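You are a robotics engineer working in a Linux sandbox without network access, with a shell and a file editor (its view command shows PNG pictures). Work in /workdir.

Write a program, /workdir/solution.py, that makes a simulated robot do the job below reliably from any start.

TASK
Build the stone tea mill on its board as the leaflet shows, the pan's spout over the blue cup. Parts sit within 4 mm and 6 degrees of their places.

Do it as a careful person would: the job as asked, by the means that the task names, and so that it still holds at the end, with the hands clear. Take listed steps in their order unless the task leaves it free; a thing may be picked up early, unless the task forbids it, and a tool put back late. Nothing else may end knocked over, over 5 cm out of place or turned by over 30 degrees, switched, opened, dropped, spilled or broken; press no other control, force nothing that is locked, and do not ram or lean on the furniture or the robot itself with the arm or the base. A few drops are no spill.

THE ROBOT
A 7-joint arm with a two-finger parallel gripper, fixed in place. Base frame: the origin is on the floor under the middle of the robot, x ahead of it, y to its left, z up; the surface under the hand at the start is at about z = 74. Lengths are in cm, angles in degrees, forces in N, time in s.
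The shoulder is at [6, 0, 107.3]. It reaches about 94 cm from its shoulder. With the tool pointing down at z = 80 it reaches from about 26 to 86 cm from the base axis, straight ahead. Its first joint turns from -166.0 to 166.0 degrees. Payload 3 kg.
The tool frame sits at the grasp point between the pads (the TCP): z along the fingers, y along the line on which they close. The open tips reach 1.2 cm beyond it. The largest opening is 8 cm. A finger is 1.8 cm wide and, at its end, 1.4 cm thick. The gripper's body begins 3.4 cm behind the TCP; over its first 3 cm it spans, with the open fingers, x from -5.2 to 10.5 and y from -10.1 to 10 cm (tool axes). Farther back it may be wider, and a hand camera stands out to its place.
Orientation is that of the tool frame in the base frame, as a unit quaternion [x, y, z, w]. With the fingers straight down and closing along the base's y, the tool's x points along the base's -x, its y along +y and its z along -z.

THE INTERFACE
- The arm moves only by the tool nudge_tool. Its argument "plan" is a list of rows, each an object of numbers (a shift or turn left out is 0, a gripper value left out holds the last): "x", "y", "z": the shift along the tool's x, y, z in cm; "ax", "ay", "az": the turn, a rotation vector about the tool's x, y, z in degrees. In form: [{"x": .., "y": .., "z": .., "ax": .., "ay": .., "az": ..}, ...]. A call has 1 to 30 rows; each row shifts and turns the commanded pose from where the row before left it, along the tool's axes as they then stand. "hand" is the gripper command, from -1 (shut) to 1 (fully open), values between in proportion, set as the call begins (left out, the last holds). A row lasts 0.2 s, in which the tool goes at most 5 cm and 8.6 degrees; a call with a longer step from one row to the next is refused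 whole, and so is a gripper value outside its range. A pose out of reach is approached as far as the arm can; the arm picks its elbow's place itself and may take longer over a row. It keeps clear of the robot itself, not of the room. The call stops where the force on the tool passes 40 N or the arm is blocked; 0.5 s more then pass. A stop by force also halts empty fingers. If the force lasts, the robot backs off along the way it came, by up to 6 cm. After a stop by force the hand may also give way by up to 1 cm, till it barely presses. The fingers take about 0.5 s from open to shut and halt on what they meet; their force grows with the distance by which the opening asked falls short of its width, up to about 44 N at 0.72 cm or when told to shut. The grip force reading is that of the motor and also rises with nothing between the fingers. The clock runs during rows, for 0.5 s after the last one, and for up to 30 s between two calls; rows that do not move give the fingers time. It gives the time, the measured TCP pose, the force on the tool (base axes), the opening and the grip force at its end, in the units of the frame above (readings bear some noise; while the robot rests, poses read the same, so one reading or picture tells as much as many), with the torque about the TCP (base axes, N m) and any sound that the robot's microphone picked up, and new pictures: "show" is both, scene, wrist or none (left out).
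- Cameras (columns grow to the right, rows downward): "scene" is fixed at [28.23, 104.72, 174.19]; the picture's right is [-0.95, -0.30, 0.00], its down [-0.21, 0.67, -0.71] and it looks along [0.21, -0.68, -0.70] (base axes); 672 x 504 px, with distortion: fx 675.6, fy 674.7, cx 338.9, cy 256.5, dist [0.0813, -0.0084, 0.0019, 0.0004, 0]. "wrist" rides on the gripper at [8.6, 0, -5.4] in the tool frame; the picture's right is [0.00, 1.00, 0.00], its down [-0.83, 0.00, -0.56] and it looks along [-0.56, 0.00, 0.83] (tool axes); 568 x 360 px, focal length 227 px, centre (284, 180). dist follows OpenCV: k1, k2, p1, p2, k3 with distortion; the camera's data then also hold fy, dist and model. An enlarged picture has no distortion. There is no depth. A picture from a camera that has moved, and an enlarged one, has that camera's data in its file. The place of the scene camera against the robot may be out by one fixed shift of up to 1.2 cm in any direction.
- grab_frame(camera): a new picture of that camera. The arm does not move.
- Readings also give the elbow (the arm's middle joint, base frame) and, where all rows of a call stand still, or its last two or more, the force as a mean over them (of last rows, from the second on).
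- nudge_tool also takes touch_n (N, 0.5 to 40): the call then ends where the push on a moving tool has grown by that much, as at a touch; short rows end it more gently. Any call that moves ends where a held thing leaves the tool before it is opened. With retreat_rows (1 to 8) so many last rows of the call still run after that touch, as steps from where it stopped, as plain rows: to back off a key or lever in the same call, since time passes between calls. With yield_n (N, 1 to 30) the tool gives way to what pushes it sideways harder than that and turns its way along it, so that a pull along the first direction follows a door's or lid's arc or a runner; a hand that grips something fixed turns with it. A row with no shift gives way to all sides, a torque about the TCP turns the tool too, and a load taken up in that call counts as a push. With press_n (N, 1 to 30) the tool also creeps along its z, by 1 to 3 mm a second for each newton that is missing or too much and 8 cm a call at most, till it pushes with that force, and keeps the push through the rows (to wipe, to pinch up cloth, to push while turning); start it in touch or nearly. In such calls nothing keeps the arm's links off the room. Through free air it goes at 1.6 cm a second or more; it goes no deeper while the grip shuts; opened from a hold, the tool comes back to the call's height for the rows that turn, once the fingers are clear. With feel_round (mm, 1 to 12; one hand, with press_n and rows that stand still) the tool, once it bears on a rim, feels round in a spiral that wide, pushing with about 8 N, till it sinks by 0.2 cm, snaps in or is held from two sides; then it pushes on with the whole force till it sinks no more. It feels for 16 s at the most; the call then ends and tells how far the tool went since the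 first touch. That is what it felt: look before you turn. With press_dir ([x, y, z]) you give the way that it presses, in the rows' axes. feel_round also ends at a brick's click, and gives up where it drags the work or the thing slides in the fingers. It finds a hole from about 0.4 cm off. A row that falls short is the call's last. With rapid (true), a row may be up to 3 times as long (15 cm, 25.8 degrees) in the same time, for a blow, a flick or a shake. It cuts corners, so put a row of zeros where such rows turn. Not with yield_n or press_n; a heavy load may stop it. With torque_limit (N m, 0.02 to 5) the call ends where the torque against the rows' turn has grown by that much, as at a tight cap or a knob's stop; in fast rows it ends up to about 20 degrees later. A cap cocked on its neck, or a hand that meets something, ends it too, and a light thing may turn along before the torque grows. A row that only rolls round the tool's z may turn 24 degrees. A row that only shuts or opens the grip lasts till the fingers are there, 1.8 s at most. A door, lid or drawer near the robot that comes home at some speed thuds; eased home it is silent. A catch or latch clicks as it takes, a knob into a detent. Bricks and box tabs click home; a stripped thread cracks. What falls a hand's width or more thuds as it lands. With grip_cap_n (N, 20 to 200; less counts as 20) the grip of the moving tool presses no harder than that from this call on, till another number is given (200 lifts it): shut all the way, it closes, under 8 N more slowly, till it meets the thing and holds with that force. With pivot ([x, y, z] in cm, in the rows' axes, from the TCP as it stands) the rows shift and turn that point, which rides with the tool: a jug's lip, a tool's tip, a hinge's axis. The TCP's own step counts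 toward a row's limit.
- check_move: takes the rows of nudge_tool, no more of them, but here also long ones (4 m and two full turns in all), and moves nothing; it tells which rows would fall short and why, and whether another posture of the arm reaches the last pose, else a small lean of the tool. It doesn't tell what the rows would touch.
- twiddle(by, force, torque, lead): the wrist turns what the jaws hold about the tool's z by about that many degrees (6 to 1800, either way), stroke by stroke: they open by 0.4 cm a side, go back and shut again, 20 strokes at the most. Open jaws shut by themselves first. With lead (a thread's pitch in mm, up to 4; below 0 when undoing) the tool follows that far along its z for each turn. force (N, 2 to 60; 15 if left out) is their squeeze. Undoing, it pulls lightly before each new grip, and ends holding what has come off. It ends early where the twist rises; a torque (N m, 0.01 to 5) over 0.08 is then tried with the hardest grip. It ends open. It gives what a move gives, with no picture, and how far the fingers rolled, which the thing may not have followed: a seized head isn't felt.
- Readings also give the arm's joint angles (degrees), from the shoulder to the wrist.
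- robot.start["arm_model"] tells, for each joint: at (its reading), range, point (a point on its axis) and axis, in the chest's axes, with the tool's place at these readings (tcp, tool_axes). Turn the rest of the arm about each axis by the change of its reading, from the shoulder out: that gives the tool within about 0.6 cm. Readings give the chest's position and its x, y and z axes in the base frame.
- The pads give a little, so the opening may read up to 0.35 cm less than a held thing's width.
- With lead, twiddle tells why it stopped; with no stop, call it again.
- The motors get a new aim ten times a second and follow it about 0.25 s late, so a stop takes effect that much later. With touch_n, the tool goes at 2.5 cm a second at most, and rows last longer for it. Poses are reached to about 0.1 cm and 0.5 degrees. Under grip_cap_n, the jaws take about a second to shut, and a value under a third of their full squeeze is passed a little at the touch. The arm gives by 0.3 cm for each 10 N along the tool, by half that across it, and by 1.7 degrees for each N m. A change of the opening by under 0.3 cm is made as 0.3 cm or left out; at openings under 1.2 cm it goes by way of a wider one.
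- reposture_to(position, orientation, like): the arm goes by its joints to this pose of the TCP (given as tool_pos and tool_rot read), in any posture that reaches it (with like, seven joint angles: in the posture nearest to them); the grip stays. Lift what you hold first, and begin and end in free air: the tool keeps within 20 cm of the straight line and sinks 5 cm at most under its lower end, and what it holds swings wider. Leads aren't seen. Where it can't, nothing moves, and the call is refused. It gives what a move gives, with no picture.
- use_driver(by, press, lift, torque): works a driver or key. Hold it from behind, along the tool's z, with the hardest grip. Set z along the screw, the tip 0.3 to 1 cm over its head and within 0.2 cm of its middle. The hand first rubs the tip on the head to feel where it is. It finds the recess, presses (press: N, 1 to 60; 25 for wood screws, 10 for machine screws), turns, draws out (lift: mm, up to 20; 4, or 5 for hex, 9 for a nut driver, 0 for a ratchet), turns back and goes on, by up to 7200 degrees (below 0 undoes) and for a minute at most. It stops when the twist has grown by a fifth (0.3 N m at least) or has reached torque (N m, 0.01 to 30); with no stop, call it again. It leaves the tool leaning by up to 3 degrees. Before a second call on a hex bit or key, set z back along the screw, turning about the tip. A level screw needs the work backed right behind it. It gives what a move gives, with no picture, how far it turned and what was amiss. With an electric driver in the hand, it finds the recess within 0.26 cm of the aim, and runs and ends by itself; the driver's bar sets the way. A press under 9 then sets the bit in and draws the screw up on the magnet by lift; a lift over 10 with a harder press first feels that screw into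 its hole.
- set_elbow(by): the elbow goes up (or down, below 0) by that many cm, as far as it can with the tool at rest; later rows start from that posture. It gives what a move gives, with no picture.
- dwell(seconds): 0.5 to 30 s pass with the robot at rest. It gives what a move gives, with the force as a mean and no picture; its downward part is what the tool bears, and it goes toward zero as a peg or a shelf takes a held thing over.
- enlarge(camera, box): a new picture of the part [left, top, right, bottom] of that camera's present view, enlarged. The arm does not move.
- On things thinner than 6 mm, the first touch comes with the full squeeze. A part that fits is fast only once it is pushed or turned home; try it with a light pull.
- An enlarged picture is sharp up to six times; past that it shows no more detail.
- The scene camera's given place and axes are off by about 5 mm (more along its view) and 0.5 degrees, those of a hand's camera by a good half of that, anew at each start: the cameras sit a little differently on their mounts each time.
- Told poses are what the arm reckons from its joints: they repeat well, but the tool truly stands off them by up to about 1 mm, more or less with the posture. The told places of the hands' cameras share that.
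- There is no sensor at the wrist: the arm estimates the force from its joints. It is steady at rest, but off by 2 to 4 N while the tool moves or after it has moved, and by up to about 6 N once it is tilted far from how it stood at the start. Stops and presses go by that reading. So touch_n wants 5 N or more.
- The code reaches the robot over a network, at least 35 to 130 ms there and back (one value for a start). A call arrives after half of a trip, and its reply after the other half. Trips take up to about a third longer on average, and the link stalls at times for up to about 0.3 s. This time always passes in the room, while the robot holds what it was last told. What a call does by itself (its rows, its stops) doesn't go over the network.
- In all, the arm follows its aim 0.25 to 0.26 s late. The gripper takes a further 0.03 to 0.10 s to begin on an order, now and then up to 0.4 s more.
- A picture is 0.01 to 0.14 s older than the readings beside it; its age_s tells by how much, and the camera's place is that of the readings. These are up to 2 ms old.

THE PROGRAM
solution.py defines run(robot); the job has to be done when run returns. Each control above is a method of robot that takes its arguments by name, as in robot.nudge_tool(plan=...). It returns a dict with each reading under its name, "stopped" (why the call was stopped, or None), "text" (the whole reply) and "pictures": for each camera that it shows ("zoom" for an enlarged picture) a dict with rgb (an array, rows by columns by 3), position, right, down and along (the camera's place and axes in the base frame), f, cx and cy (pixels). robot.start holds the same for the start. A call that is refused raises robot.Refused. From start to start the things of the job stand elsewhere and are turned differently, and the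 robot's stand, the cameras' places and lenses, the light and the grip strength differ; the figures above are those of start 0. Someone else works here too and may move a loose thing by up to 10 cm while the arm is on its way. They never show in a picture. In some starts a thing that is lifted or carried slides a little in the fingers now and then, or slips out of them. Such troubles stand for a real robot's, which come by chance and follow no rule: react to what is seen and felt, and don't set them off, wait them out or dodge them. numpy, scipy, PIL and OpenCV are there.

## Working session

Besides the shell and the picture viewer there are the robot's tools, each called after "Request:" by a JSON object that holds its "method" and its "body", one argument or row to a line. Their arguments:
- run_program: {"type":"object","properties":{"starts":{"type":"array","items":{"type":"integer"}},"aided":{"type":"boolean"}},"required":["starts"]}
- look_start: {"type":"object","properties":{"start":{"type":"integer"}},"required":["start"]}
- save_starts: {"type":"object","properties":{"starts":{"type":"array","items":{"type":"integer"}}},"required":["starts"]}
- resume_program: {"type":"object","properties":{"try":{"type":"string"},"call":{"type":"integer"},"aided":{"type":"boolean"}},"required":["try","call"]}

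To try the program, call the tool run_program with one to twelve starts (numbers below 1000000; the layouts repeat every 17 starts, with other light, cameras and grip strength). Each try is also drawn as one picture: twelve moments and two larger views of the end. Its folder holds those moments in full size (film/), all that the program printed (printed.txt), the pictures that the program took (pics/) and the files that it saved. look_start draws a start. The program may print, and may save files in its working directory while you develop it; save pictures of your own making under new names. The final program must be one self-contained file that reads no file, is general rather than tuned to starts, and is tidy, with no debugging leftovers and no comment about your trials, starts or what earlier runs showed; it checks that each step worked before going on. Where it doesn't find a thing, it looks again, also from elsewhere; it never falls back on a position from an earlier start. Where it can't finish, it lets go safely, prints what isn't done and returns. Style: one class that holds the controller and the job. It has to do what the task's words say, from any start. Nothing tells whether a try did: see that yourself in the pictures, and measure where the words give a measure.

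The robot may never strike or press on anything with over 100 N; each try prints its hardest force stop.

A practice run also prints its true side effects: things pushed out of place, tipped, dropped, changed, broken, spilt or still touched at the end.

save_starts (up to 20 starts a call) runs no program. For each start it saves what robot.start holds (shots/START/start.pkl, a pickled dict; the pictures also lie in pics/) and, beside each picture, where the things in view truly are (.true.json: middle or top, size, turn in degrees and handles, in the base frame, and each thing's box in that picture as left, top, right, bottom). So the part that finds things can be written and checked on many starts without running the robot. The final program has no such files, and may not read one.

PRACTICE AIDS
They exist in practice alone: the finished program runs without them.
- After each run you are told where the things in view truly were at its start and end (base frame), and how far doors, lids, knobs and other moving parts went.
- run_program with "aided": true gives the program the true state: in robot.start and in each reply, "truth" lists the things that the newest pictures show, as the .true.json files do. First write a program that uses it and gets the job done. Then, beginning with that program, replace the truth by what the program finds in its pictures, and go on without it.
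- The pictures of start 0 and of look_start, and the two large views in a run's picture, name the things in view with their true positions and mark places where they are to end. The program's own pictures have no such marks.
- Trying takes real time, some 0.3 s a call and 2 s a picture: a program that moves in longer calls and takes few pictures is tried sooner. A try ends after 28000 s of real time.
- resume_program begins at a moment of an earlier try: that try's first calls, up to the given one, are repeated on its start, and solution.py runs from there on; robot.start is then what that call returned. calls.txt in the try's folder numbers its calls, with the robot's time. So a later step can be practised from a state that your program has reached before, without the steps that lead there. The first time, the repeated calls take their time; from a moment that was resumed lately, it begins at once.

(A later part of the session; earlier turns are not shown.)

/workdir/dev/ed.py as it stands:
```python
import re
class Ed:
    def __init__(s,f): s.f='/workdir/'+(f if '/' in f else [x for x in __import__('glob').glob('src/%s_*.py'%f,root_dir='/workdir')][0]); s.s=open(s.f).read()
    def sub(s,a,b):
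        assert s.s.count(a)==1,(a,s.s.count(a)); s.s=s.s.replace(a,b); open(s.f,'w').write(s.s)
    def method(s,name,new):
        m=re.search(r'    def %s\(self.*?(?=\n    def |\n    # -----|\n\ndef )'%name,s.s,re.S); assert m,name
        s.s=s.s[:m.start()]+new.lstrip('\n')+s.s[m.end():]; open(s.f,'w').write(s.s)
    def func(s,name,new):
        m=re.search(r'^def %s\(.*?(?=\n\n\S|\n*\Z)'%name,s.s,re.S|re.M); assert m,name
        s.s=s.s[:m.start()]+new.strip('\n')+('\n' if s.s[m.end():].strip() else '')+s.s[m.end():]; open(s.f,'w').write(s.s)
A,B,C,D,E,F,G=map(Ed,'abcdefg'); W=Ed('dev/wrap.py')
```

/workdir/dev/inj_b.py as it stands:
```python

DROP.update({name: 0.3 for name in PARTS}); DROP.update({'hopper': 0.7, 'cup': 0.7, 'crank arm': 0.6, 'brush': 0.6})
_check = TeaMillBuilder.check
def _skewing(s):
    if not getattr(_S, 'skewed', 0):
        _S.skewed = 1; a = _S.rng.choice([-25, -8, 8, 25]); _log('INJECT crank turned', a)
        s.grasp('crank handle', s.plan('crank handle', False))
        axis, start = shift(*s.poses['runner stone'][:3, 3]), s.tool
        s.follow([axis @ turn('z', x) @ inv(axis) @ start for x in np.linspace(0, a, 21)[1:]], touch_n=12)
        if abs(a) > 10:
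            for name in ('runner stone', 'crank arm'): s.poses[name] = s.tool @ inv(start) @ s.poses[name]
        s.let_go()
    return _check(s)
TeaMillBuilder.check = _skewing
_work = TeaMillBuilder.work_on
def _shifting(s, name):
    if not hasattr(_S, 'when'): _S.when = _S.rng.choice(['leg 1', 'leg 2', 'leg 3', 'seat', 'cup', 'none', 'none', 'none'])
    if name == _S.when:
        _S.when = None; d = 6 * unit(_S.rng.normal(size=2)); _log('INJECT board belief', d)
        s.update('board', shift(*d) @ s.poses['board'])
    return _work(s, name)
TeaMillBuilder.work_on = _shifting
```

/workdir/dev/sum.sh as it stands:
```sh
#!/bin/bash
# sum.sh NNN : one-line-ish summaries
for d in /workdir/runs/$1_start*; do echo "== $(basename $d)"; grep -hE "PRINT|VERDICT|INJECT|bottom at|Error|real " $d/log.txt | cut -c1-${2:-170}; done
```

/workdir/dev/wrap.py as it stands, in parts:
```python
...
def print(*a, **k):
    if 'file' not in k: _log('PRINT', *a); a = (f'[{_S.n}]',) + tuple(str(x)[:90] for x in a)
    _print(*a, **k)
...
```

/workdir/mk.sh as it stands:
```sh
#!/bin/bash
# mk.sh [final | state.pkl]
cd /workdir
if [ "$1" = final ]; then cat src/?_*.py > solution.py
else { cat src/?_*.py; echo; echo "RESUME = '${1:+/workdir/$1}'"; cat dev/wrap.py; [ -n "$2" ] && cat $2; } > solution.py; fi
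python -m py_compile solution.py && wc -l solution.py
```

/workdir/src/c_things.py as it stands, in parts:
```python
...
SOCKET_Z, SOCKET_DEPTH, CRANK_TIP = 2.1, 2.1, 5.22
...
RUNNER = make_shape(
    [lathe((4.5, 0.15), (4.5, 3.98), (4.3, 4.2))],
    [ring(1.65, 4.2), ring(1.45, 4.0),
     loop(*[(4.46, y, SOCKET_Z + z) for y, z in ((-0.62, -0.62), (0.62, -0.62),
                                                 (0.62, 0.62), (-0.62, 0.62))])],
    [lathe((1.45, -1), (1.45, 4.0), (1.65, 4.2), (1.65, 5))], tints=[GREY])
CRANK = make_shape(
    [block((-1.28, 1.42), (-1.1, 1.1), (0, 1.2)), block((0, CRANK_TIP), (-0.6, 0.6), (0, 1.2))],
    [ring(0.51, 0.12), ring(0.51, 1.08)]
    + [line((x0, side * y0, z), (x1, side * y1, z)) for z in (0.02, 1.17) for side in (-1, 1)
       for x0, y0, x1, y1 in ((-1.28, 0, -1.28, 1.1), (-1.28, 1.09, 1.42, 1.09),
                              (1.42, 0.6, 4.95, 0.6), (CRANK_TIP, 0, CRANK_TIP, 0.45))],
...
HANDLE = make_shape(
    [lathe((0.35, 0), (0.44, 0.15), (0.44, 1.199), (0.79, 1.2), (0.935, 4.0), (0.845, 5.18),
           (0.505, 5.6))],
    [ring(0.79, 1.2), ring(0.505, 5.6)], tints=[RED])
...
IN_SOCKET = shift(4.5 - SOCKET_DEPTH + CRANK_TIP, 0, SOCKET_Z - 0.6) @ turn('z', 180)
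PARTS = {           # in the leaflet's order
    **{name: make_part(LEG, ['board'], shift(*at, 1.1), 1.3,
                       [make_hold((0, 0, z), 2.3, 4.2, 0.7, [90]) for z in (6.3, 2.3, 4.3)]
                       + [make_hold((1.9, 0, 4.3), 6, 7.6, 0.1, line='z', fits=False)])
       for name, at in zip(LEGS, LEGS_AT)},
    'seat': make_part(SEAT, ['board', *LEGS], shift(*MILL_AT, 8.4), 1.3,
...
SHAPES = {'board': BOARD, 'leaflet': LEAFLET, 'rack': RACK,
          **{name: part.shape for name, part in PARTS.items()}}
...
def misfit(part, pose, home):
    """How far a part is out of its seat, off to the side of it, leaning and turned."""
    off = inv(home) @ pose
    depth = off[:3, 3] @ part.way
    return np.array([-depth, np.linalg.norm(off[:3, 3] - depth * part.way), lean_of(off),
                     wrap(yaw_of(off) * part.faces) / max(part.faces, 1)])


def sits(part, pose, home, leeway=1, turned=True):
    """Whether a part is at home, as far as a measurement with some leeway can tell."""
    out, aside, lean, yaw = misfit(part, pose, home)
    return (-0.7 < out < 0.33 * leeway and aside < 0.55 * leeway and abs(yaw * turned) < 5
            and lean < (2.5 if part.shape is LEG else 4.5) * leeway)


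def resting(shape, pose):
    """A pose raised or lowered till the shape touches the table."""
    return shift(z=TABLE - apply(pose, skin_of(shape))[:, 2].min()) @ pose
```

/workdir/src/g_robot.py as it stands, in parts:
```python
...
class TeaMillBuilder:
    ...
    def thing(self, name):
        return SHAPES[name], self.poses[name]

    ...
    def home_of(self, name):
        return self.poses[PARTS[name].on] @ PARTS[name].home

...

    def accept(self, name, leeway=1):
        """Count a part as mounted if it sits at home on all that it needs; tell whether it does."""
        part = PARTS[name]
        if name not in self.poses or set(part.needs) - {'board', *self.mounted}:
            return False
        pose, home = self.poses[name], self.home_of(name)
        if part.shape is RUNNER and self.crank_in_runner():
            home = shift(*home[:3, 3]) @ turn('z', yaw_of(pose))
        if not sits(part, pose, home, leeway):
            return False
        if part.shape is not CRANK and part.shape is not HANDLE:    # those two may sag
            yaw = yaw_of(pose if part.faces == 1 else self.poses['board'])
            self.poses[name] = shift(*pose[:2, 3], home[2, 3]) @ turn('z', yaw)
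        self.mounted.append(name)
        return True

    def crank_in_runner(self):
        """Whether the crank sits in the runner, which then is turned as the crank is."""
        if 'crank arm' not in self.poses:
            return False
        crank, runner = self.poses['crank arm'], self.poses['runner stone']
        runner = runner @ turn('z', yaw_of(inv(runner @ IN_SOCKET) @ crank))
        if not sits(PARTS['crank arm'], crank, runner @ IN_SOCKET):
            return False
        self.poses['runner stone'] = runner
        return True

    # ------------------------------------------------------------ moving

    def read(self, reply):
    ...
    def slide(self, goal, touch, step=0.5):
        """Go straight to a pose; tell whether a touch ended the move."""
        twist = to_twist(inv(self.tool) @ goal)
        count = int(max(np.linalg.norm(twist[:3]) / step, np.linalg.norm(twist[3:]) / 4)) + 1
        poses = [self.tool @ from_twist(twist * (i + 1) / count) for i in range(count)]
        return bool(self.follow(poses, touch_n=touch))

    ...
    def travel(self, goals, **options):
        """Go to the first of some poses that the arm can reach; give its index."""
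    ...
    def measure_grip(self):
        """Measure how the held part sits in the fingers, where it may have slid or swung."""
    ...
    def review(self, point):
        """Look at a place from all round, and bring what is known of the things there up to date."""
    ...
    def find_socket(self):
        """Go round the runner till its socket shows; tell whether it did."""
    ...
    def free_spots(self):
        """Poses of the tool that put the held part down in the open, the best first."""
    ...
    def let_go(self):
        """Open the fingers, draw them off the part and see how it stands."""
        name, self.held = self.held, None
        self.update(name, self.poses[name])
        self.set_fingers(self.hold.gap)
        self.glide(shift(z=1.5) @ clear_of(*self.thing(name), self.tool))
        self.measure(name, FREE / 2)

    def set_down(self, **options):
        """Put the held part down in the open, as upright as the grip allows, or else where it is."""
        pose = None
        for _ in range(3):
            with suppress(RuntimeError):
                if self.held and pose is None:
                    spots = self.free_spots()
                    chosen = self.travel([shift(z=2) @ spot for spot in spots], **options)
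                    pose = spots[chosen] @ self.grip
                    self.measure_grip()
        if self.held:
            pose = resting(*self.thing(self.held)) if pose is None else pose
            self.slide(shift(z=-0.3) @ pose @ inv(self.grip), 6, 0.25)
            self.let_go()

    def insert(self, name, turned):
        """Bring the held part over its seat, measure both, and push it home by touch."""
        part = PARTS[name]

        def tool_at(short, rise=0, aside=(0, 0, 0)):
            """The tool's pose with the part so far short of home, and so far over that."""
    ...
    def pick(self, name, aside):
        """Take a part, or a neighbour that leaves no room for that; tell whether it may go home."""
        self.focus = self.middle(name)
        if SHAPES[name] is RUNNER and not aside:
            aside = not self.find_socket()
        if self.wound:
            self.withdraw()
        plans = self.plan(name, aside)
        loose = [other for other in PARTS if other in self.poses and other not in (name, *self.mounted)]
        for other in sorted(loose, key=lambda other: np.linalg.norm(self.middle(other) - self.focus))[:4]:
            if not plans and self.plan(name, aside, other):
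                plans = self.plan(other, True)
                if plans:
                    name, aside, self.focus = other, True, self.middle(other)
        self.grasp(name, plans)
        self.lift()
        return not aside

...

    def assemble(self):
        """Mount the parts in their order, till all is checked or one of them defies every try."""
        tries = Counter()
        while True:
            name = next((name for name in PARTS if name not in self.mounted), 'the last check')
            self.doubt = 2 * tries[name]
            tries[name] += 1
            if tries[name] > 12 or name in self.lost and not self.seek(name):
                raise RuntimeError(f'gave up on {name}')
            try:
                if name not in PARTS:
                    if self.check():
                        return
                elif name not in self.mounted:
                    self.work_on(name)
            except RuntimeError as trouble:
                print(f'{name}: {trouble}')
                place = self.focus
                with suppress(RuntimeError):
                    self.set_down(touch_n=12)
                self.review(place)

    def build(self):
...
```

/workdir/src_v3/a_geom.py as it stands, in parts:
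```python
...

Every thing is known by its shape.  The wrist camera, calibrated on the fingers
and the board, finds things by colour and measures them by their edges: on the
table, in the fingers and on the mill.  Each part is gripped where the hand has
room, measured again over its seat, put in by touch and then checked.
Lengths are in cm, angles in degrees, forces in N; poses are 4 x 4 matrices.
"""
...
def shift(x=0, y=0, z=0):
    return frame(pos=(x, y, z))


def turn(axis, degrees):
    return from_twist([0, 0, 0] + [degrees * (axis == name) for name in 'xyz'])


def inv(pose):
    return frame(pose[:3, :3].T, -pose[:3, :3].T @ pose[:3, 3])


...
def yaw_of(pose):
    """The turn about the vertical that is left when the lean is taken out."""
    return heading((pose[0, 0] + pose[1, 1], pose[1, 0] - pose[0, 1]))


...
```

```bash
cd /workdir && cp -r src src_v4 && cat > /tmp/e1.py <<'EOF'
exec(open('/workdir/dev/ed.py').read())
G.method('accept', '''
    def accept(self, name, leeway=1):
        """Count a part as mounted if it sits at home on all that it needs; tell whether it does."""
        part = PARTS[name]
        if name not in self.poses or set(part.needs) - {'board', *self.mounted}:
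            return False
        cranked = part.shape is RUNNER and self.crank_in_runner()
        pose, home = self.poses[name], self.home_of(name)
        if not sits(part, pose, home, leeway, turned=not cranked):
            return False
        if part.shape is not CRANK and part.shape is not HANDLE:    # those two may sag
            yaw = yaw_of(pose if part.faces == 1 else self.poses['board'])
            self.poses[name] = shift(*pose[:2, 3], home[2, 3]) @ turn('z', yaw)
        self.mounted.append(name)
        return True
''')
G.method('crank_in_runner', '''
    def crank_in_runner(self):
        """Whether the crank sticks in the runner, which then is turned as the crank is."""
        if 'crank arm' not in self.poses:
            return False
        crank, runner = self.poses['crank arm'], self.poses['runner stone']
        runner = runner @ turn('z', yaw_of(inv(runner @ IN_SOCKET) @ crank))
        out, aside, lean, _ = misfit(PARTS['crank arm'], crank, runner @ IN_SOCKET)
        if not (-1 < out < SOCKET_DEPTH - 0.5 and aside < 1.2 and lean < 12):
            return False
        self.poses['runner stone'] = runner
        return True
''')
G.sub('''        if SHAPES[name] is RUNNER and not aside:
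            aside = not self.find_socket()
''','''        if SHAPES[name] is RUNNER and not aside:
            aside = not self.find_socket()
        if SHAPES[name] is CRANK and self.doubt and not aside and not self.crank_in_runner():
            self.find_socket()
''')
G.method('set_down', '''
    def set_down(self, **options):
        """Put the held part down in the open, as upright as the grip allows, or else where it is."""
        if not self.held:
            return
        for _ in range(3):
            try:
                spots = self.free_spots()
                chosen = self.travel([shift(z=2) @ spot for spot in spots], **options)
                pose = spots[chosen] @ self.grip
                with suppress(RuntimeError):
                    self.measure_grip()
                break
            except RuntimeError:
                if not self.held:
                    raise
                pose = resting(*self.thing(self.held))
        self.slide(shift(z=-0.3) @ pose @ inv(self.grip), 6, 0.25)
        self.let_go()
''')
G.sub('''                print(f'{name}: {trouble}')
                place = self.focus
                with suppress(RuntimeError):
                    self.set_down(touch_n=12)
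                self.review(place)
''','''                print(f'{name}: {trouble}')
                self.recover()
''')
G.sub('''    def assemble(self):
''','''    def recover(self):
        """Free the hand, and see how things stand where the trouble was."""
        place = self.focus
        try:
            self.set_down(touch_n=12)
        except RuntimeError:
            self.review(self.focus)
        self.review(place)

    def assemble(self):
''')
A.sub('''Every thing is known by its shape.  The wrist camera, calibrated on the fingers
and the board, finds things by colour and measures them by their edges: on the
table, in the fingers and on the mill.  Each part is gripped where the hand has
room, measured again over its seat, put in by touch and then checked.
''','''Every thing is known by its shape.  The wrist camera, calibrated on the board,
finds things by colour and measures them by their edges: on the table, in the
fingers and on the mill.  Each part is gripped where the hand has room, measured
again over its seat, put in by touch and then checked.  After any trouble the
place is looked over, and the work goes on from the state that is seen.
''')
EOF
python /tmp/e1.py && ./mk.sh "" dev/inj_b.py && sed -n '/def set_down/,/def insert/p' src/g_robot.py
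```

```text
1748 solution.py
    def set_down(self, **options):
        """Put the held part down in the open, as upright as the grip allows, or else where it is."""
        if not self.held:
            return
        for _ in range(3):
            try:
                spots = self.free_spots()
                chosen = self.travel([shift(z=2) @ spot for spot in spots], **options)
                pose = spots[chosen] @ self.grip
                with suppress(RuntimeError):
                    self.measure_grip()
                break
            except RuntimeError:
                if not self.held:
                    raise
                pose = resting(*self.thing(self.held))
        self.slide(shift(z=-0.3) @ pose @ inv(self.grip), 6, 0.25)
        self.let_go()

    def insert(self, name, turned):
```

Request:
{"method": "run_program", "body": {
  "starts": [33,34,35,36,37,38,39,40],
  "aided": true
}}

```text
start 33: the program ran to its end; ended at 757 s after 621 calls; force stops 0; side effects: none; picture: runs/028_start33/film.png
truly, at the start (base frame, cm): mill leg middle [67.2, -1.5, 78.3], turned -130.0 degrees; mill leg middle [52.6, -2.8, 78.3], turned 94.0 degrees; mill leg middle [52.4, -18.8, 78.3], turned -152.0 degrees; mill leg middle [63.6, 5.4, 78.3], turned -178.0 degrees; powder cup middle [68.6, 55.9, 76.5], turned 89.0 degrees; mill seat middle [48.4, 40.4, 75.8], turned -85.0 degrees; copper pan middle [66.2, 40.4, 75.1], turned 45.0 degrees; bed stone middle [55.0, 65.4, 76.9], turned 64.0 degrees; runner stone middle [62.8, -17.9, 76.1], turned -89.0 degrees; crank arm middle [40.6, 10.5, 74.6], turned -102.0 degrees; crank handle middle [70.2, 7.0, 76.8], turned -167.0 degrees; hopper middle [72.6, -14.0, 75.8], turned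 165.0 degrees; mill brush middle [46.0, -24.0, 79.7], turned -90.0 degrees; peg rack middle [46.0, -14.0, 75.0], turned -90.0 degrees; mill board middle [52.5, 14.3, 75.2], turned -90.0 degrees
truly, at the end (base frame, cm): mill leg middle [51.6, 15.6, 79.4], turned -40.0 degrees; mill leg middle [59.5, 14.8, 79.4], turned 117.0 degrees; mill leg middle [50.7, 7.6, 79.4], turned -105.0 degrees; mill leg middle [58.7, 6.8, 79.4], turned 8.0 degrees; powder cup middle [53.5, 0.5, 77.9], turned 101.0 degrees; mill seat middle [55.2, 11.2, 84.2], turned -96.0 degrees; copper pan middle [66.2, 40.4, 75.1], turned 45.0 degrees; bed stone middle [55.0, 65.4, 76.9], turned 64.0 degrees; runner stone middle [62.8, -17.9, 76.1], turned -89.0 degrees; crank arm middle [40.6, 10.5, 74.6], turned -102.0 degrees; crank handle middle [70.2, 7.0, 76.8], turned -167.0 degrees; hopper middle [72.6, -14.0, 75.8], turned 165.0 degrees; mill brush middle [45.3, -29.3, 79.7], turned -79.0 degrees; mill board middle [54.6, 5.5, 75.2], turned -96.0 degrees; peg rack middle [45.4, -18.3, 75.0], turned -91.0 degrees
[94] leg 1: it slipped out of the fingers
[268] seat: it slipped out of the fingers
[339] cup: it slipped out of the fingers
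[372] cup: out of reach
[393] cup: out of reach
[418] cup: out of reach
[439] cup: out of reach
[461] cup: out of reach
[486] cup: out of reach
[507] cup: out of reach
[529] cup: out of reach
[554] cup: out of reach
[575] cup: out of reach
[597] cup: out of reach
[618] Not done: gave up on cup. Not mounted: cup, pan, bed stone, runner stone, crank arm, crank

start 34: the program ran to its end; ended at 1158 s after 985 calls; force stops 0; side effects: none; picture: runs/028_start34/film.png
truly, at the start (base frame, cm): mill leg middle [74.0, -3.8, 78.3], turned -165.0 degrees; mill leg middle [59.1, -2.2, 78.3], turned 147.0 degrees; mill leg middle [45.2, 5.1, 78.3], turned -104.0 degrees; mill leg middle [49.3, -1.2, 78.3], turned -112.0 degrees; powder cup middle [70.8, 28.2, 76.5], turned -42.0 degrees; mill seat middle [51.3, 37.9, 75.8], turned -20.0 degrees; copper pan middle [70.0, 42.1, 75.1], turned -9.0 degrees; bed stone middle [52.4, 53.1, 76.9], turned -114.0 degrees; runner stone middle [73.9, 5.9, 76.1], turned -18.0 degrees; crank arm middle [76.2, -13.1, 74.6], turned -57.0 degrees; crank handle middle [46.8, -9.8, 76.8], turned 1.0 degrees; hopper middle [63.9, -9.4, 75.8], turned 20.0 degrees; mill brush middle [53.6, -29.3, 79.7], turned -90.0 degrees; peg rack middle [53.6, -19.3, 75.0], turned -90.0 degrees
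truly, at the end (base frame, cm): mill leg middle [53.5, 16.0, 79.4], turned -93.0 degrees; mill leg middle [53.5, 24.0, 79.4], turned -5.0 degrees; mill leg middle [61.5, 15.9, 79.4], turned -135.0 degrees; mill leg middle [61.5, 24.0, 79.4], turned -47.0 degrees; powder cup middle [57.4, 9.2, 77.4], turned -127.0 degrees; mill seat middle [57.5, 19.9, 84.2], turned 0.0 degrees; copper pan middle [57.5, 18.4, 84.9], turned -91.0 degrees; bed stone middle [57.5, 19.9, 87.0], turned -146.0 degrees; runner stone middle [57.6, 19.8, 89.5], turned 177.0 degrees; crank arm middle [51.9, 19.9, 89.3], turned 180.0 degrees; crank handle middle [49.9, 19.9, 91.4], turned 20.0 degrees; hopper middle [57.5, 19.8, 92.2], turned 12.0 degrees; mill brush middle [61.7, 4.3, 80.0], turned 15.0 degrees; mill board middle [57.5, 14.2, 75.2], turned -90.0 degrees; peg rack middle [53.6, -19.3, 75.0], turned -90.0 degrees
[117] leg 2: it slipped out of the fingers
[187] leg 3: it slipped out of the fingers
[226] leg 3: no grip is within reach
[318] leg 4: it slipped out of the fingers
[422] cup: the cup is not where it was
[469] cup: it slipped out of the fingers
[565] bed stone: it slipped out of the fingers
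[670] crank arm: it slipped out of the fingers
[789] hopper: it slipped out of the fingers
[859] brush: it slipped out of the fingers
[983] The tea mill is built.

start 35: the program ran to its end; ended at 891 s after 749 calls; force stops 0; side effects: none; picture: runs/028_start35/film.png
truly, at the start (base frame, cm): mill leg middle [29.6, 28.0, 78.3], turned -163.0 degrees; mill leg middle [66.5, 45.3, 78.3], turned 150.0 degrees; mill leg middle [64.9, 34.6, 78.3], turned 25.0 degrees; mill leg middle [51.8, 38.4, 78.3], turned -41.0 degrees; powder cup middle [11.6, 50.7, 76.5], turned -7.0 degrees; mill seat middle [4.7, 62.0, 75.8], turned -132.0 degrees; copper pan middle [22.4, 68.2, 75.1], turned -125.0 degrees; bed stone middle [-7.8, 73.8, 76.9], turned 135.0 degrees; runner stone middle [47.5, 46.7, 76.1], turned -73.0 degrees; crank arm middle [60.7, 42.4, 74.6], turned -47.0 degrees; crank handle middle [45.4, 31.5, 76.8], turned -121.0 degrees; hopper middle [50.8, 22.4, 75.8], turned -74.0 degrees; mill brush middle [51.2, 11.0, 79.7], turned -42.0 degrees; mill board middle [30.6, 43.7, 75.2], turned -45.0 degrees; peg rack middle [43.8, 17.7, 75.0], turned -42.0 degrees
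truly, at the end (base frame, cm): mill leg middle [26.6, 42.1, 79.4], turned -164.0 degrees; mill leg middle [20.9, 47.7, 79.4], turned -17.0 degrees; mill leg middle [26.6, 53.4, 79.4], turned 71.0 degrees; mill leg middle [32.2, 47.8, 79.4], turned -53.0 degrees; powder cup middle [34.1, 40.2, 77.4], turned 114.0 degrees; mill seat middle [26.5, 47.7, 84.2], turned -135.0 degrees; copper pan middle [27.7, 46.7, 84.9], turned -46.0 degrees; bed stone middle [26.5, 47.7, 87.0], turned 99.0 degrees; runner stone middle [26.6, 47.8, 89.5], turned -133.0 degrees; crank arm middle [22.7, 43.7, 89.3], turned -135.0 degrees; crank handle middle [21.3, 42.2, 91.4], turned -135.0 degrees; hopper middle [26.6, 47.7, 92.2], turned -28.0 degrees; mill brush middle [40.6, 39.5, 80.0], turned 159.0 degrees; mill board middle [30.6, 43.7, 75.2], turned -45.0 degrees; peg rack middle [43.8, 17.7, 75.0], turned -42.0 degrees
[164] leg 4: it slipped out of the fingers
[257] cup: it slipped out of the fingers
[317] pan: the pan is not where it was
[387] bed stone: it slipped out of the fingers
[490] crank arm: it slipped out of the fingers
[626] brush: it slipped out of the fingers
[747] The tea mill is built.

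start 36: the program ran to its end; ended at 805 s after 688 calls; force stops 0; side effects: none; picture: runs/028_start36/film.png
truly, at the start (base frame, cm): mill leg middle [44.8, 38.9, 78.3], turned -95.0 degrees; mill leg middle [54.3, 42.4, 78.3], turned 67.0 degrees; mill leg middle [48.8, 68.0, 78.3], turned 108.0 degrees; mill leg middle [57.5, 56.2, 78.3], turned 75.0 degrees; powder cup middle [-19.8, 66.9, 76.5], turned 56.0 degrees; mill seat middle [2.3, 48.3, 75.8], turned -1.0 degrees; copper pan middle [-1.7, 65.3, 75.1], turned 92.0 degrees; bed stone middle [-17.7, 48.4, 76.9], turned -158.0 degrees; runner stone middle [47.0, 58.6, 76.1], turned -82.0 degrees; crank arm middle [34.0, 64.1, 74.6], turned 32.0 degrees; crank handle middle [49.0, 73.0, 76.8], turned 50.0 degrees; hopper middle [29.0, 72.1, 75.8], turned 173.0 degrees; mill brush middle [64.0, 46.0, 79.7], turned 0.0 degrees; mill board middle [25.7, 52.5, 75.2], turned 0.0 degrees; peg rack middle [54.0, 46.0, 75.0], turned 0.0 degrees
truly, at the end (base frame, cm): mill leg middle [24.0, 48.6, 79.4], turned -66.0 degrees; mill leg middle [24.0, 56.6, 79.4], turned 116.0 degrees; mill leg middle [16.0, 48.6, 79.4], turned 60.0 degrees; powder cup middle [30.8, 52.5, 77.4], turned 63.0 degrees; mill seat middle [20.0, 52.6, 84.2], turned 0.0 degrees; copper pan middle [21.5, 52.7, 84.9], turned 0.0 degrees; bed stone middle [20.0, 52.7, 87.0], turned 162.0 degrees; runner stone middle [19.9, 52.8, 89.5], turned -87.0 degrees; crank arm middle [20.1, 47.1, 89.3], turned -89.0 degrees; crank handle middle [20.1, 45.1, 91.4], turned 73.0 degrees; hopper middle [19.9, 52.7, 92.2], turned 137.0 degrees; mill brush middle [35.8, 56.8, 80.0], turned -4.0 degrees; mill board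 middle [25.7, 52.5, 75.2], turned 0.0 degrees; peg rack middle [54.0, 46.0, 75.0], turned 0.0 degrees
[183] seat: it slipped out of the fingers
[321] runner stone: it slipped out of the fingers
[389] crank arm: it slipped out of the fingers
[440] crank arm: it slipped out of the fingers
[541] hopper: it slipped out of the fingers
[686] The tea mill is built.

start 37: the program ran to its end; ended at 1364 s after 1191 calls; force stops 0; side effects: none; picture: runs/028_start37/film.png
truly, at the start (base frame, cm): mill leg middle [31.1, 21.9, 78.3], turned -165.0 degrees; mill leg middle [33.9, 17.7, 78.3], turned -22.0 degrees; mill leg middle [53.7, 32.7, 78.3], turned 24.0 degrees; mill leg middle [20.9, 30.1, 78.3], turned -132.0 degrees; powder cup middle [5.8, 72.0, 76.5], turned 67.0 degrees; mill seat middle [6.9, 53.5, 75.8], turned 128.0 degrees; copper pan middle [22.6, 62.8, 75.1], turned 153.0 degrees; bed stone middle [-7.4, 64.7, 76.9], turned 63.0 degrees; runner stone middle [47.6, 24.4, 76.1], turned -132.0 degrees; crank arm middle [62.2, 39.5, 74.6], turned -17.0 degrees; crank handle middle [44.4, 6.6, 76.8], turned -86.0 degrees; hopper middle [61.3, 20.8, 75.8], turned 39.0 degrees; mill brush middle [52.6, 7.0, 79.7], turned -43.0 degrees; peg rack middle [45.2, 13.7, 75.0], turned -43.0 degrees; mill board middle [30.6, 36.6, 75.2], turned -45.0 degrees
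truly, at the end (base frame, cm): mill leg middle [32.2, 40.8, 79.4], turned -128.0 degrees; mill leg middle [26.5, 46.4, 79.4], turned -86.0 degrees; mill leg middle [20.8, 40.7, 79.4], turned 129.0 degrees; mill leg middle [26.5, 35.1, 79.4], turned -121.0 degrees; powder cup middle [34.1, 33.0, 77.4], turned 17.0 degrees; mill seat middle [26.5, 40.8, 84.2], turned -135.0 degrees; copper pan middle [27.6, 39.7, 84.9], turned -44.0 degrees; bed stone middle [26.5, 40.7, 87.0], turned 6.0 degrees; runner stone middle [26.6, 40.8, 89.5], turned -132.0 degrees; crank arm middle [22.7, 36.7, 89.3], turned -134.0 degrees; crank handle middle [21.3, 35.2, 91.4], turned -35.0 degrees; hopper middle [26.6, 40.8, 92.2], turned 90.0 degrees; mill brush middle [40.6, 32.6, 80.0], turned 166.0 degrees; mill board middle [30.6, 36.7, 75.2], turned -45.0 degrees; leaflet middle [50.2, 67.2, 87.3], turned -45.0 degrees; peg rack middle [45.2, 13.8, 75.0], turned -43.0 degrees
[94] leg 1: it slipped out of the fingers
[185] leg 2: the arm did not arrive (stopped in row 11: the arm was blocked (arm near the robot'
[251] leg 2: it slipped out of the fingers
[300] leg 2: it slipped out of the fingers
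[373] leg 3: it slipped out of the fingers
[466] seat: it slipped out of the fingers
[537] cup: it slipped out of the fingers
[612] cup: the cup is not where it was
[704] cup: it does not go in
[795] bed stone: it slipped out of the fingers
[963] brush: it slipped out of the fingers
[1025] brush: out of reach
[1189] The tea mill is built.

start 38: the program ran to its end; ended at 1101 s after 881 calls; force stops 0; side effects: none; picture: runs/028_start38/film.png
truly, at the start (base frame, cm): mill leg middle [34.2, 60.8, 78.3], turned 148.0 degrees; mill leg middle [33.8, 51.0, 78.3], turned 56.0 degrees; mill leg middle [54.4, 45.0, 78.3], turned 136.0 degrees; mill leg middle [42.4, 52.4, 78.3], turned -171.0 degrees; powder cup middle [-6.7, 78.7, 76.5], turned 142.0 degrees; mill seat middle [0.8, 59.0, 75.8], turned -31.0 degrees; copper pan middle [16.3, 69.7, 75.1], turned 75.0 degrees; bed stone middle [-12.9, 68.2, 76.9], turned -132.0 degrees; runner stone middle [42.0, 31.1, 76.1], turned -110.0 degrees; crank arm middle [40.1, 47.2, 74.6], turned 114.0 degrees; crank handle middle [49.8, 38.2, 76.8], turned -51.0 degrees; hopper middle [62.0, 44.6, 75.8], turned 133.0 degrees; mill brush middle [45.8, 11.7, 79.7], turned -49.0 degrees; mill board middle [23.5, 43.7, 75.2], turned -45.0 degrees
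truly, at the end (base frame, cm): mill leg middle [19.5, 42.1, 79.4], turned 164.0 degrees; mill leg middle [13.8, 47.7, 79.4], turned -100.0 degrees; mill leg middle [19.5, 53.4, 79.4], turned 77.0 degrees; powder cup middle [27.1, 40.1, 77.4], turned 87.0 degrees; mill seat middle [19.5, 47.7, 84.2], turned -45.0 degrees; copper pan middle [20.5, 46.8, 84.9], turned -44.0 degrees; bed stone middle [19.5, 47.8, 87.0], turned -166.0 degrees; runner stone middle [19.5, 47.9, 89.5], turned -139.0 degrees; crank arm middle [15.1, 44.2, 89.3], turned -141.0 degrees; crank handle middle [13.5, 43.0, 91.4], turned -67.0 degrees; hopper middle [8.3, 43.1, 76.0], turned 17.0 degrees; mill brush middle [33.5, 39.6, 80.0], turned 27.0 degrees; mill board middle [23.5, 43.7, 75.2], turned -45.0 degrees
[90] leg 1: it slipped out of the fingers
[282] cup: it slipped out of the fingers
[470] hopper: it slipped out of the fingers
[526] hopper: the hopper is not where it was
[655] hopper: no grip is within reach
[684] hopper: no grip is within reach
[713] hopper: no grip is within reach
[742] hopper: no grip is within reach
[771] hopper: no grip is within reach
[800] hopper: no grip is within reach
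[829] hopper: no grip is within reach
[858] hopper: no grip is within reach
[878] Not done: gave up on hopper. Not mounted: hopper.

start 39: the program ran to its end; ended at 908 s after 772 calls; force stops 0; side effects: none; picture: runs/028_start39/film.png
truly, at the start (base frame, cm): mill leg middle [49.0, 26.8, 78.3], turned 64.0 degrees; mill leg middle [32.9, 55.7, 78.3], turned -136.0 degrees; mill leg middle [54.5, 33.3, 78.3], turned 10.0 degrees; mill leg middle [42.3, 7.7, 78.3], turned 108.0 degrees; powder cup middle [1.8, 82.9, 76.5], turned -173.0 degrees; mill seat middle [5.2, 52.8, 75.8], turned -36.0 degrees; copper pan middle [18.2, 68.0, 75.1], turned 110.0 degrees; bed stone middle [-2.7, 63.2, 76.9], turned 51.0 degrees; runner stone middle [67.2, 32.6, 76.1], turned -74.0 degrees; crank arm middle [50.4, 42.0, 74.6], turned 80.0 degrees; crank handle middle [34.6, 15.7, 76.8], turned -45.0 degrees; hopper middle [57.1, 22.5, 75.8], turned 100.0 degrees; mill brush middle [52.9, 6.9, 79.7], turned -45.0 degrees; mill board middle [27.0, 40.1, 75.2], turned -45.0 degrees
truly, at the end (base frame, cm): mill leg middle [17.4, 44.2, 79.4], turned -175.0 degrees; mill leg middle [23.1, 49.9, 79.4], turned -159.0 degrees; mill leg middle [23.1, 38.5, 79.4], turned 8.0 degrees; mill leg middle [28.8, 44.2, 79.4], turned -137.0 degrees; powder cup middle [30.8, 36.5, 77.4], turned 171.0 degrees; mill seat middle [23.2, 44.2, 84.2], turned -135.0 degrees; copper pan middle [24.3, 43.2, 84.9], turned -44.0 degrees; bed stone middle [23.2, 44.2, 87.0], turned 27.0 degrees; runner stone middle [23.3, 44.2, 89.5], turned -132.0 degrees; crank arm middle [19.4, 40.0, 89.3], turned -135.0 degrees; crank handle middle [17.9, 38.5, 91.4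], turned -13.0 degrees; hopper middle [23.3, 44.2, 92.2], turned 38.0 degrees; mill brush middle [37.1, 36.0, 80.0], turned 30.0 degrees; mill board middle [27.2, 40.1, 75.2], turned -45.0 degrees; leaflet middle [53.5, 68.9, 87.3], turned -41.0 degrees
[94] leg 1: it slipped out of the fingers
[236] seat: it slipped out of the fingers
[411] crank arm: it slipped out of the fingers
[460] crank arm: it slipped out of the fingers
[559] hopper: it slipped out of the fingers
[770] The tea mill is built.

start 40: the program ran to its end; ended at 726 s after 610 calls; force stops 0; side effects: none; picture: runs/028_start40/film.png
truly, at the start (base frame, cm): mill leg middle [35.7, 29.2, 78.3], turned -50.0 degrees; mill leg middle [50.6, 45.2, 78.3], turned 139.0 degrees; mill leg middle [53.7, 41.1, 78.3], turned -26.0 degrees; mill leg middle [59.8, 32.4, 78.3], turned -159.0 degrees; powder cup middle [48.1, 63.1, 76.5], turned 135.0 degrees; mill seat middle [10.9, 62.2, 75.8], turned 16.0 degrees; copper pan middle [26.2, 73.7, 75.1], turned 35.0 degrees; bed stone middle [5.6, 80.8, 76.9], turned 142.0 degrees; runner stone middle [68.4, 28.8, 76.1], turned 145.0 degrees; crank arm middle [55.5, 53.0, 74.6], turned -155.0 degrees; crank handle middle [63.9, 21.5, 76.8], turned -23.0 degrees; hopper middle [60.6, 45.6, 75.8], turned 62.0 degrees; mill brush middle [62.8, 10.7, 79.7], turned -50.0 degrees; mill board middle [37.7, 43.7, 75.2], turned -45.0 degrees
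truly, at the end (base frame, cm): mill leg middle [33.6, 42.1, 79.4], turned -36.0 degrees; mill leg middle [39.3, 47.8, 79.4], turned -10.0 degrees; mill leg middle [33.6, 53.4, 79.4], turned -173.0 degrees; powder cup middle [41.1, 40.1, 77.4], turned -101.0 degrees; mill seat middle [33.6, 47.8, 84.2], turned -45.0 degrees; copper pan middle [34.7, 46.7, 84.9], turned -46.0 degrees; bed stone middle [33.7, 47.8, 87.0], turned 106.0 degrees; runner stone middle [33.7, 47.9, 89.5], turned -132.0 degrees; crank arm middle [29.9, 43.8, 89.3], turned -134.0 degrees; crank handle middle [28.4, 42.3, 91.4], turned 9.0 degrees; hopper middle [33.7, 47.9, 92.2], turned 80.0 degrees; mill brush middle [47.6, 39.7, 80.0], turned 20.0 degrees; mill board middle [37.7, 43.7, 75.2], turned -45.0 degrees; peg rack middle [56.4, 18.3, 75.0], turned -50.0 degrees
[116] leg 2: it slipped out of the fingers
[232] seat: it slipped out of the fingers
[302] cup: it slipped out of the fingers
[608] The tea mill is built.
```

```bash
cd /workdir && dev/sum.sh 028 150 | grep -vE "bottom at|PRINT.*slipped" | head -120; cat runs/028_start33/printed.txt | tail -20
```

```text
== 028_start33
 91    INJECT drop leg 1 row 13 of 18
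265    INJECT drop seat row 8 of 17
335    INJECT drop cup row 36 of 39
372  PRINT cup: out of reach
393  PRINT cup: out of reach
418  PRINT cup: out of reach
439  PRINT cup: out of reach
461  PRINT cup: out of reach
486  PRINT cup: out of reach
507  PRINT cup: out of reach
529  PRINT cup: out of reach
554  PRINT cup: out of reach
575  PRINT cup: out of reach
597  PRINT cup: out of reach
618  PRINT Not done: gave up on cup. Not mounted: cup, pan, bed stone, runner stone, crank arm, crank handle, hopper, brush.
621  VERDICT 13 max 55.12 ['powder 0.76 y0 t45', 'copper 34.06 y141 t0', 'bed 55.12 y0 t0', 'runner 32.94 y97 t0', 'arm 17.36 y84 t0', 'handle 27.46 y
621  real 847 s mount [ 0.29 -0.23 -0.33 -0.16  0.25 -0.07]
== 028_start34
114    INJECT drop leg 2 row 12 of 16
184    INJECT drop leg 3 row 15 of 18
226  PRINT leg 3: no grip is within reach
315    INJECT drop leg 4 row 1 of 24
422  PRINT cup: the cup is not where it was
466    INJECT drop cup row 12 of 15
562    INJECT drop bed stone row 10 of 22
667    INJECT drop crank arm row 19 of 26
787    INJECT drop hopper row 0 of 25
856    INJECT drop brush row 18 of 21
917  INJECT crank turned -25
983  PRINT The tea mill is built.
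985  VERDICT 13 max 0.21 ['runner 0.18 y-3 t0', 'arm 0.12 y0 t178', 'leg 0.05 y0 t180']
985  real 1354 s mount [ 0.01 -0.05  0.72  0.34 -0.3   0.18]
== 028_start35
161    INJECT drop leg 4 row 7 of 29
254    INJECT drop cup row 12 of 27
317  PRINT pan: the pan is not where it was
384    INJECT drop bed stone row 1 of 27
487    INJECT drop crank arm row 7 of 24
623    INJECT drop brush row 15 of 19
681  INJECT crank turned 8
747  PRINT The tea mill is built.
749  VERDICT 13 max 0.31 ['handle 0.31 y0 t2']
749  real 1098 s mount [ 0.11 -0.31 -0.47  0.24 -0.1  -0.25]
== 028_start36
180    INJECT drop seat row 5 of 16
437    INJECT drop crank arm row 4 of 21
538    INJECT drop hopper row 15 of 19
620  INJECT crank turned 25
686  PRINT The tea mill is built.
688  VERDICT 13 max 0.33 ['runner 0.3 y3 t0', 'arm 0.31 y1 t2', 'handle 0.33 y0 t2']
688  real 1020 s mount [-0.21 -0.    0.12 -0.43  0.16 -0.22]
== 028_start37
 91    INJECT drop leg 1 row 7 of 20
185  PRINT leg 2: the arm did not arrive (stopped in row 11: the arm was blocked (arm near the robot's body); the commanded pose is now the measured o
297    INJECT drop leg 2 row 8 of 25
357  INJECT board belief [ 5.06 -3.22]
370    INJECT drop runner stone row 7 of 16
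463    INJECT drop seat row 9 of 19
533    INJECT drop cup row 31 of 35
612  PRINT cup: the cup is not where it was
704  PRINT cup: it does not go in
794    INJECT drop bed stone row 4 of 27
960    INJECT drop brush row 4 of 21
1025  PRINT brush: out of reach
1123  INJECT crank turned 8
1189  PRINT The tea mill is built.
1191  VERDICT 13 max 0.31 ['runner 0.07 y3 t0', 'handle 0.31 y0 t2', 'leg 0.04 y0 t180']
1191  real 1535 s mount [-0.21 -0.11  0.27  0.13  0.22 -0.  ]
== 028_start38
 87    INJECT drop leg 1 row 8 of 15
279    INJECT drop cup row 21 of 38
467    INJECT drop hopper row 28 of 32
526  PRINT hopper: the hopper is not where it was
604  INJECT crank turned -8
655  PRINT hopper: no grip is within reach
684  PRINT hopper: no grip is within reach
713  PRINT hopper: no grip is within reach
742  PRINT hopper: no grip is within reach
771  PRINT hopper: no grip is within reach
800  PRINT hopper: no grip is within reach
829  PRINT hopper: no grip is within reach
858  PRINT hopper: no grip is within reach
878  PRINT Not done: gave up on hopper. Not mounted: hopper.
881  VERDICT 13 max 20.20 ['runner 0.15 y-4 t0', 'arm 0.56 y-6 t2', 'handle 0.85 y0 t2', 'hopper 20.2 y0 t58', 'leg 0.07 y0 t180', 'leg 0.07 y0 t180']
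881  real 1195 s mount [-0.   -0.22 -0.3  -0.02  0.24  0.21]
== 028_start39
 91    INJECT drop leg 1 row 15 of 24
233    INJECT drop seat row 11 of 19
408    INJECT drop crank arm row 19 of 25
556    INJECT drop hopper row 18 of 27
704  INJECT crank turned 8
770  PRINT The tea mill is built.
772  VERDICT 13 max 0.38 ['runner 0.17 y3 t0', 'arm 0.33 y0 t178', 'handle 0.38 y0 t2']
772  real 1114 s mount [-0.    0.08  0.37  0.04 -0.4  -0.15]
== 028_start40
114    INJECT drop leg 2 row 0 of 21
217  INJECT board belief [0.84 5.94]
229    INJECT drop seat row 8 of 18
299    INJECT drop cup row 12 of 18
542  INJECT crank turned 25
608  PRINT The tea mill is built.
610  VERDICT 13 max 0.28 ['runner 0.15 y3 t0', 'arm 0.28 y1 t2', 'handle 0.26 y0 t2', 'leg 0.04 y0 t180']
610  real 964 s mount [-0.    0.02  0.09 -0.23  0.14  0.38]
[94] leg 1: it slipped out of the fingers
[268] seat: it slipped out of the fingers
[339] cup: it slipped out of the fingers
[372] cup: out of reach
[393] cup: out of reach
[418] cup: out of reach
[439] cup: out of reach
[461] cup: out of reach
[486] cup: out of reach
[507] cup: out of reach
[529] cup: out of reach
[554] cup: out of reach
[575] cup: out of reach
[597] cup: out of reach
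[618] Not done: gave up on cup. Not mounted: cup, pan, bed stone, runner stone, crank arm, crank
```

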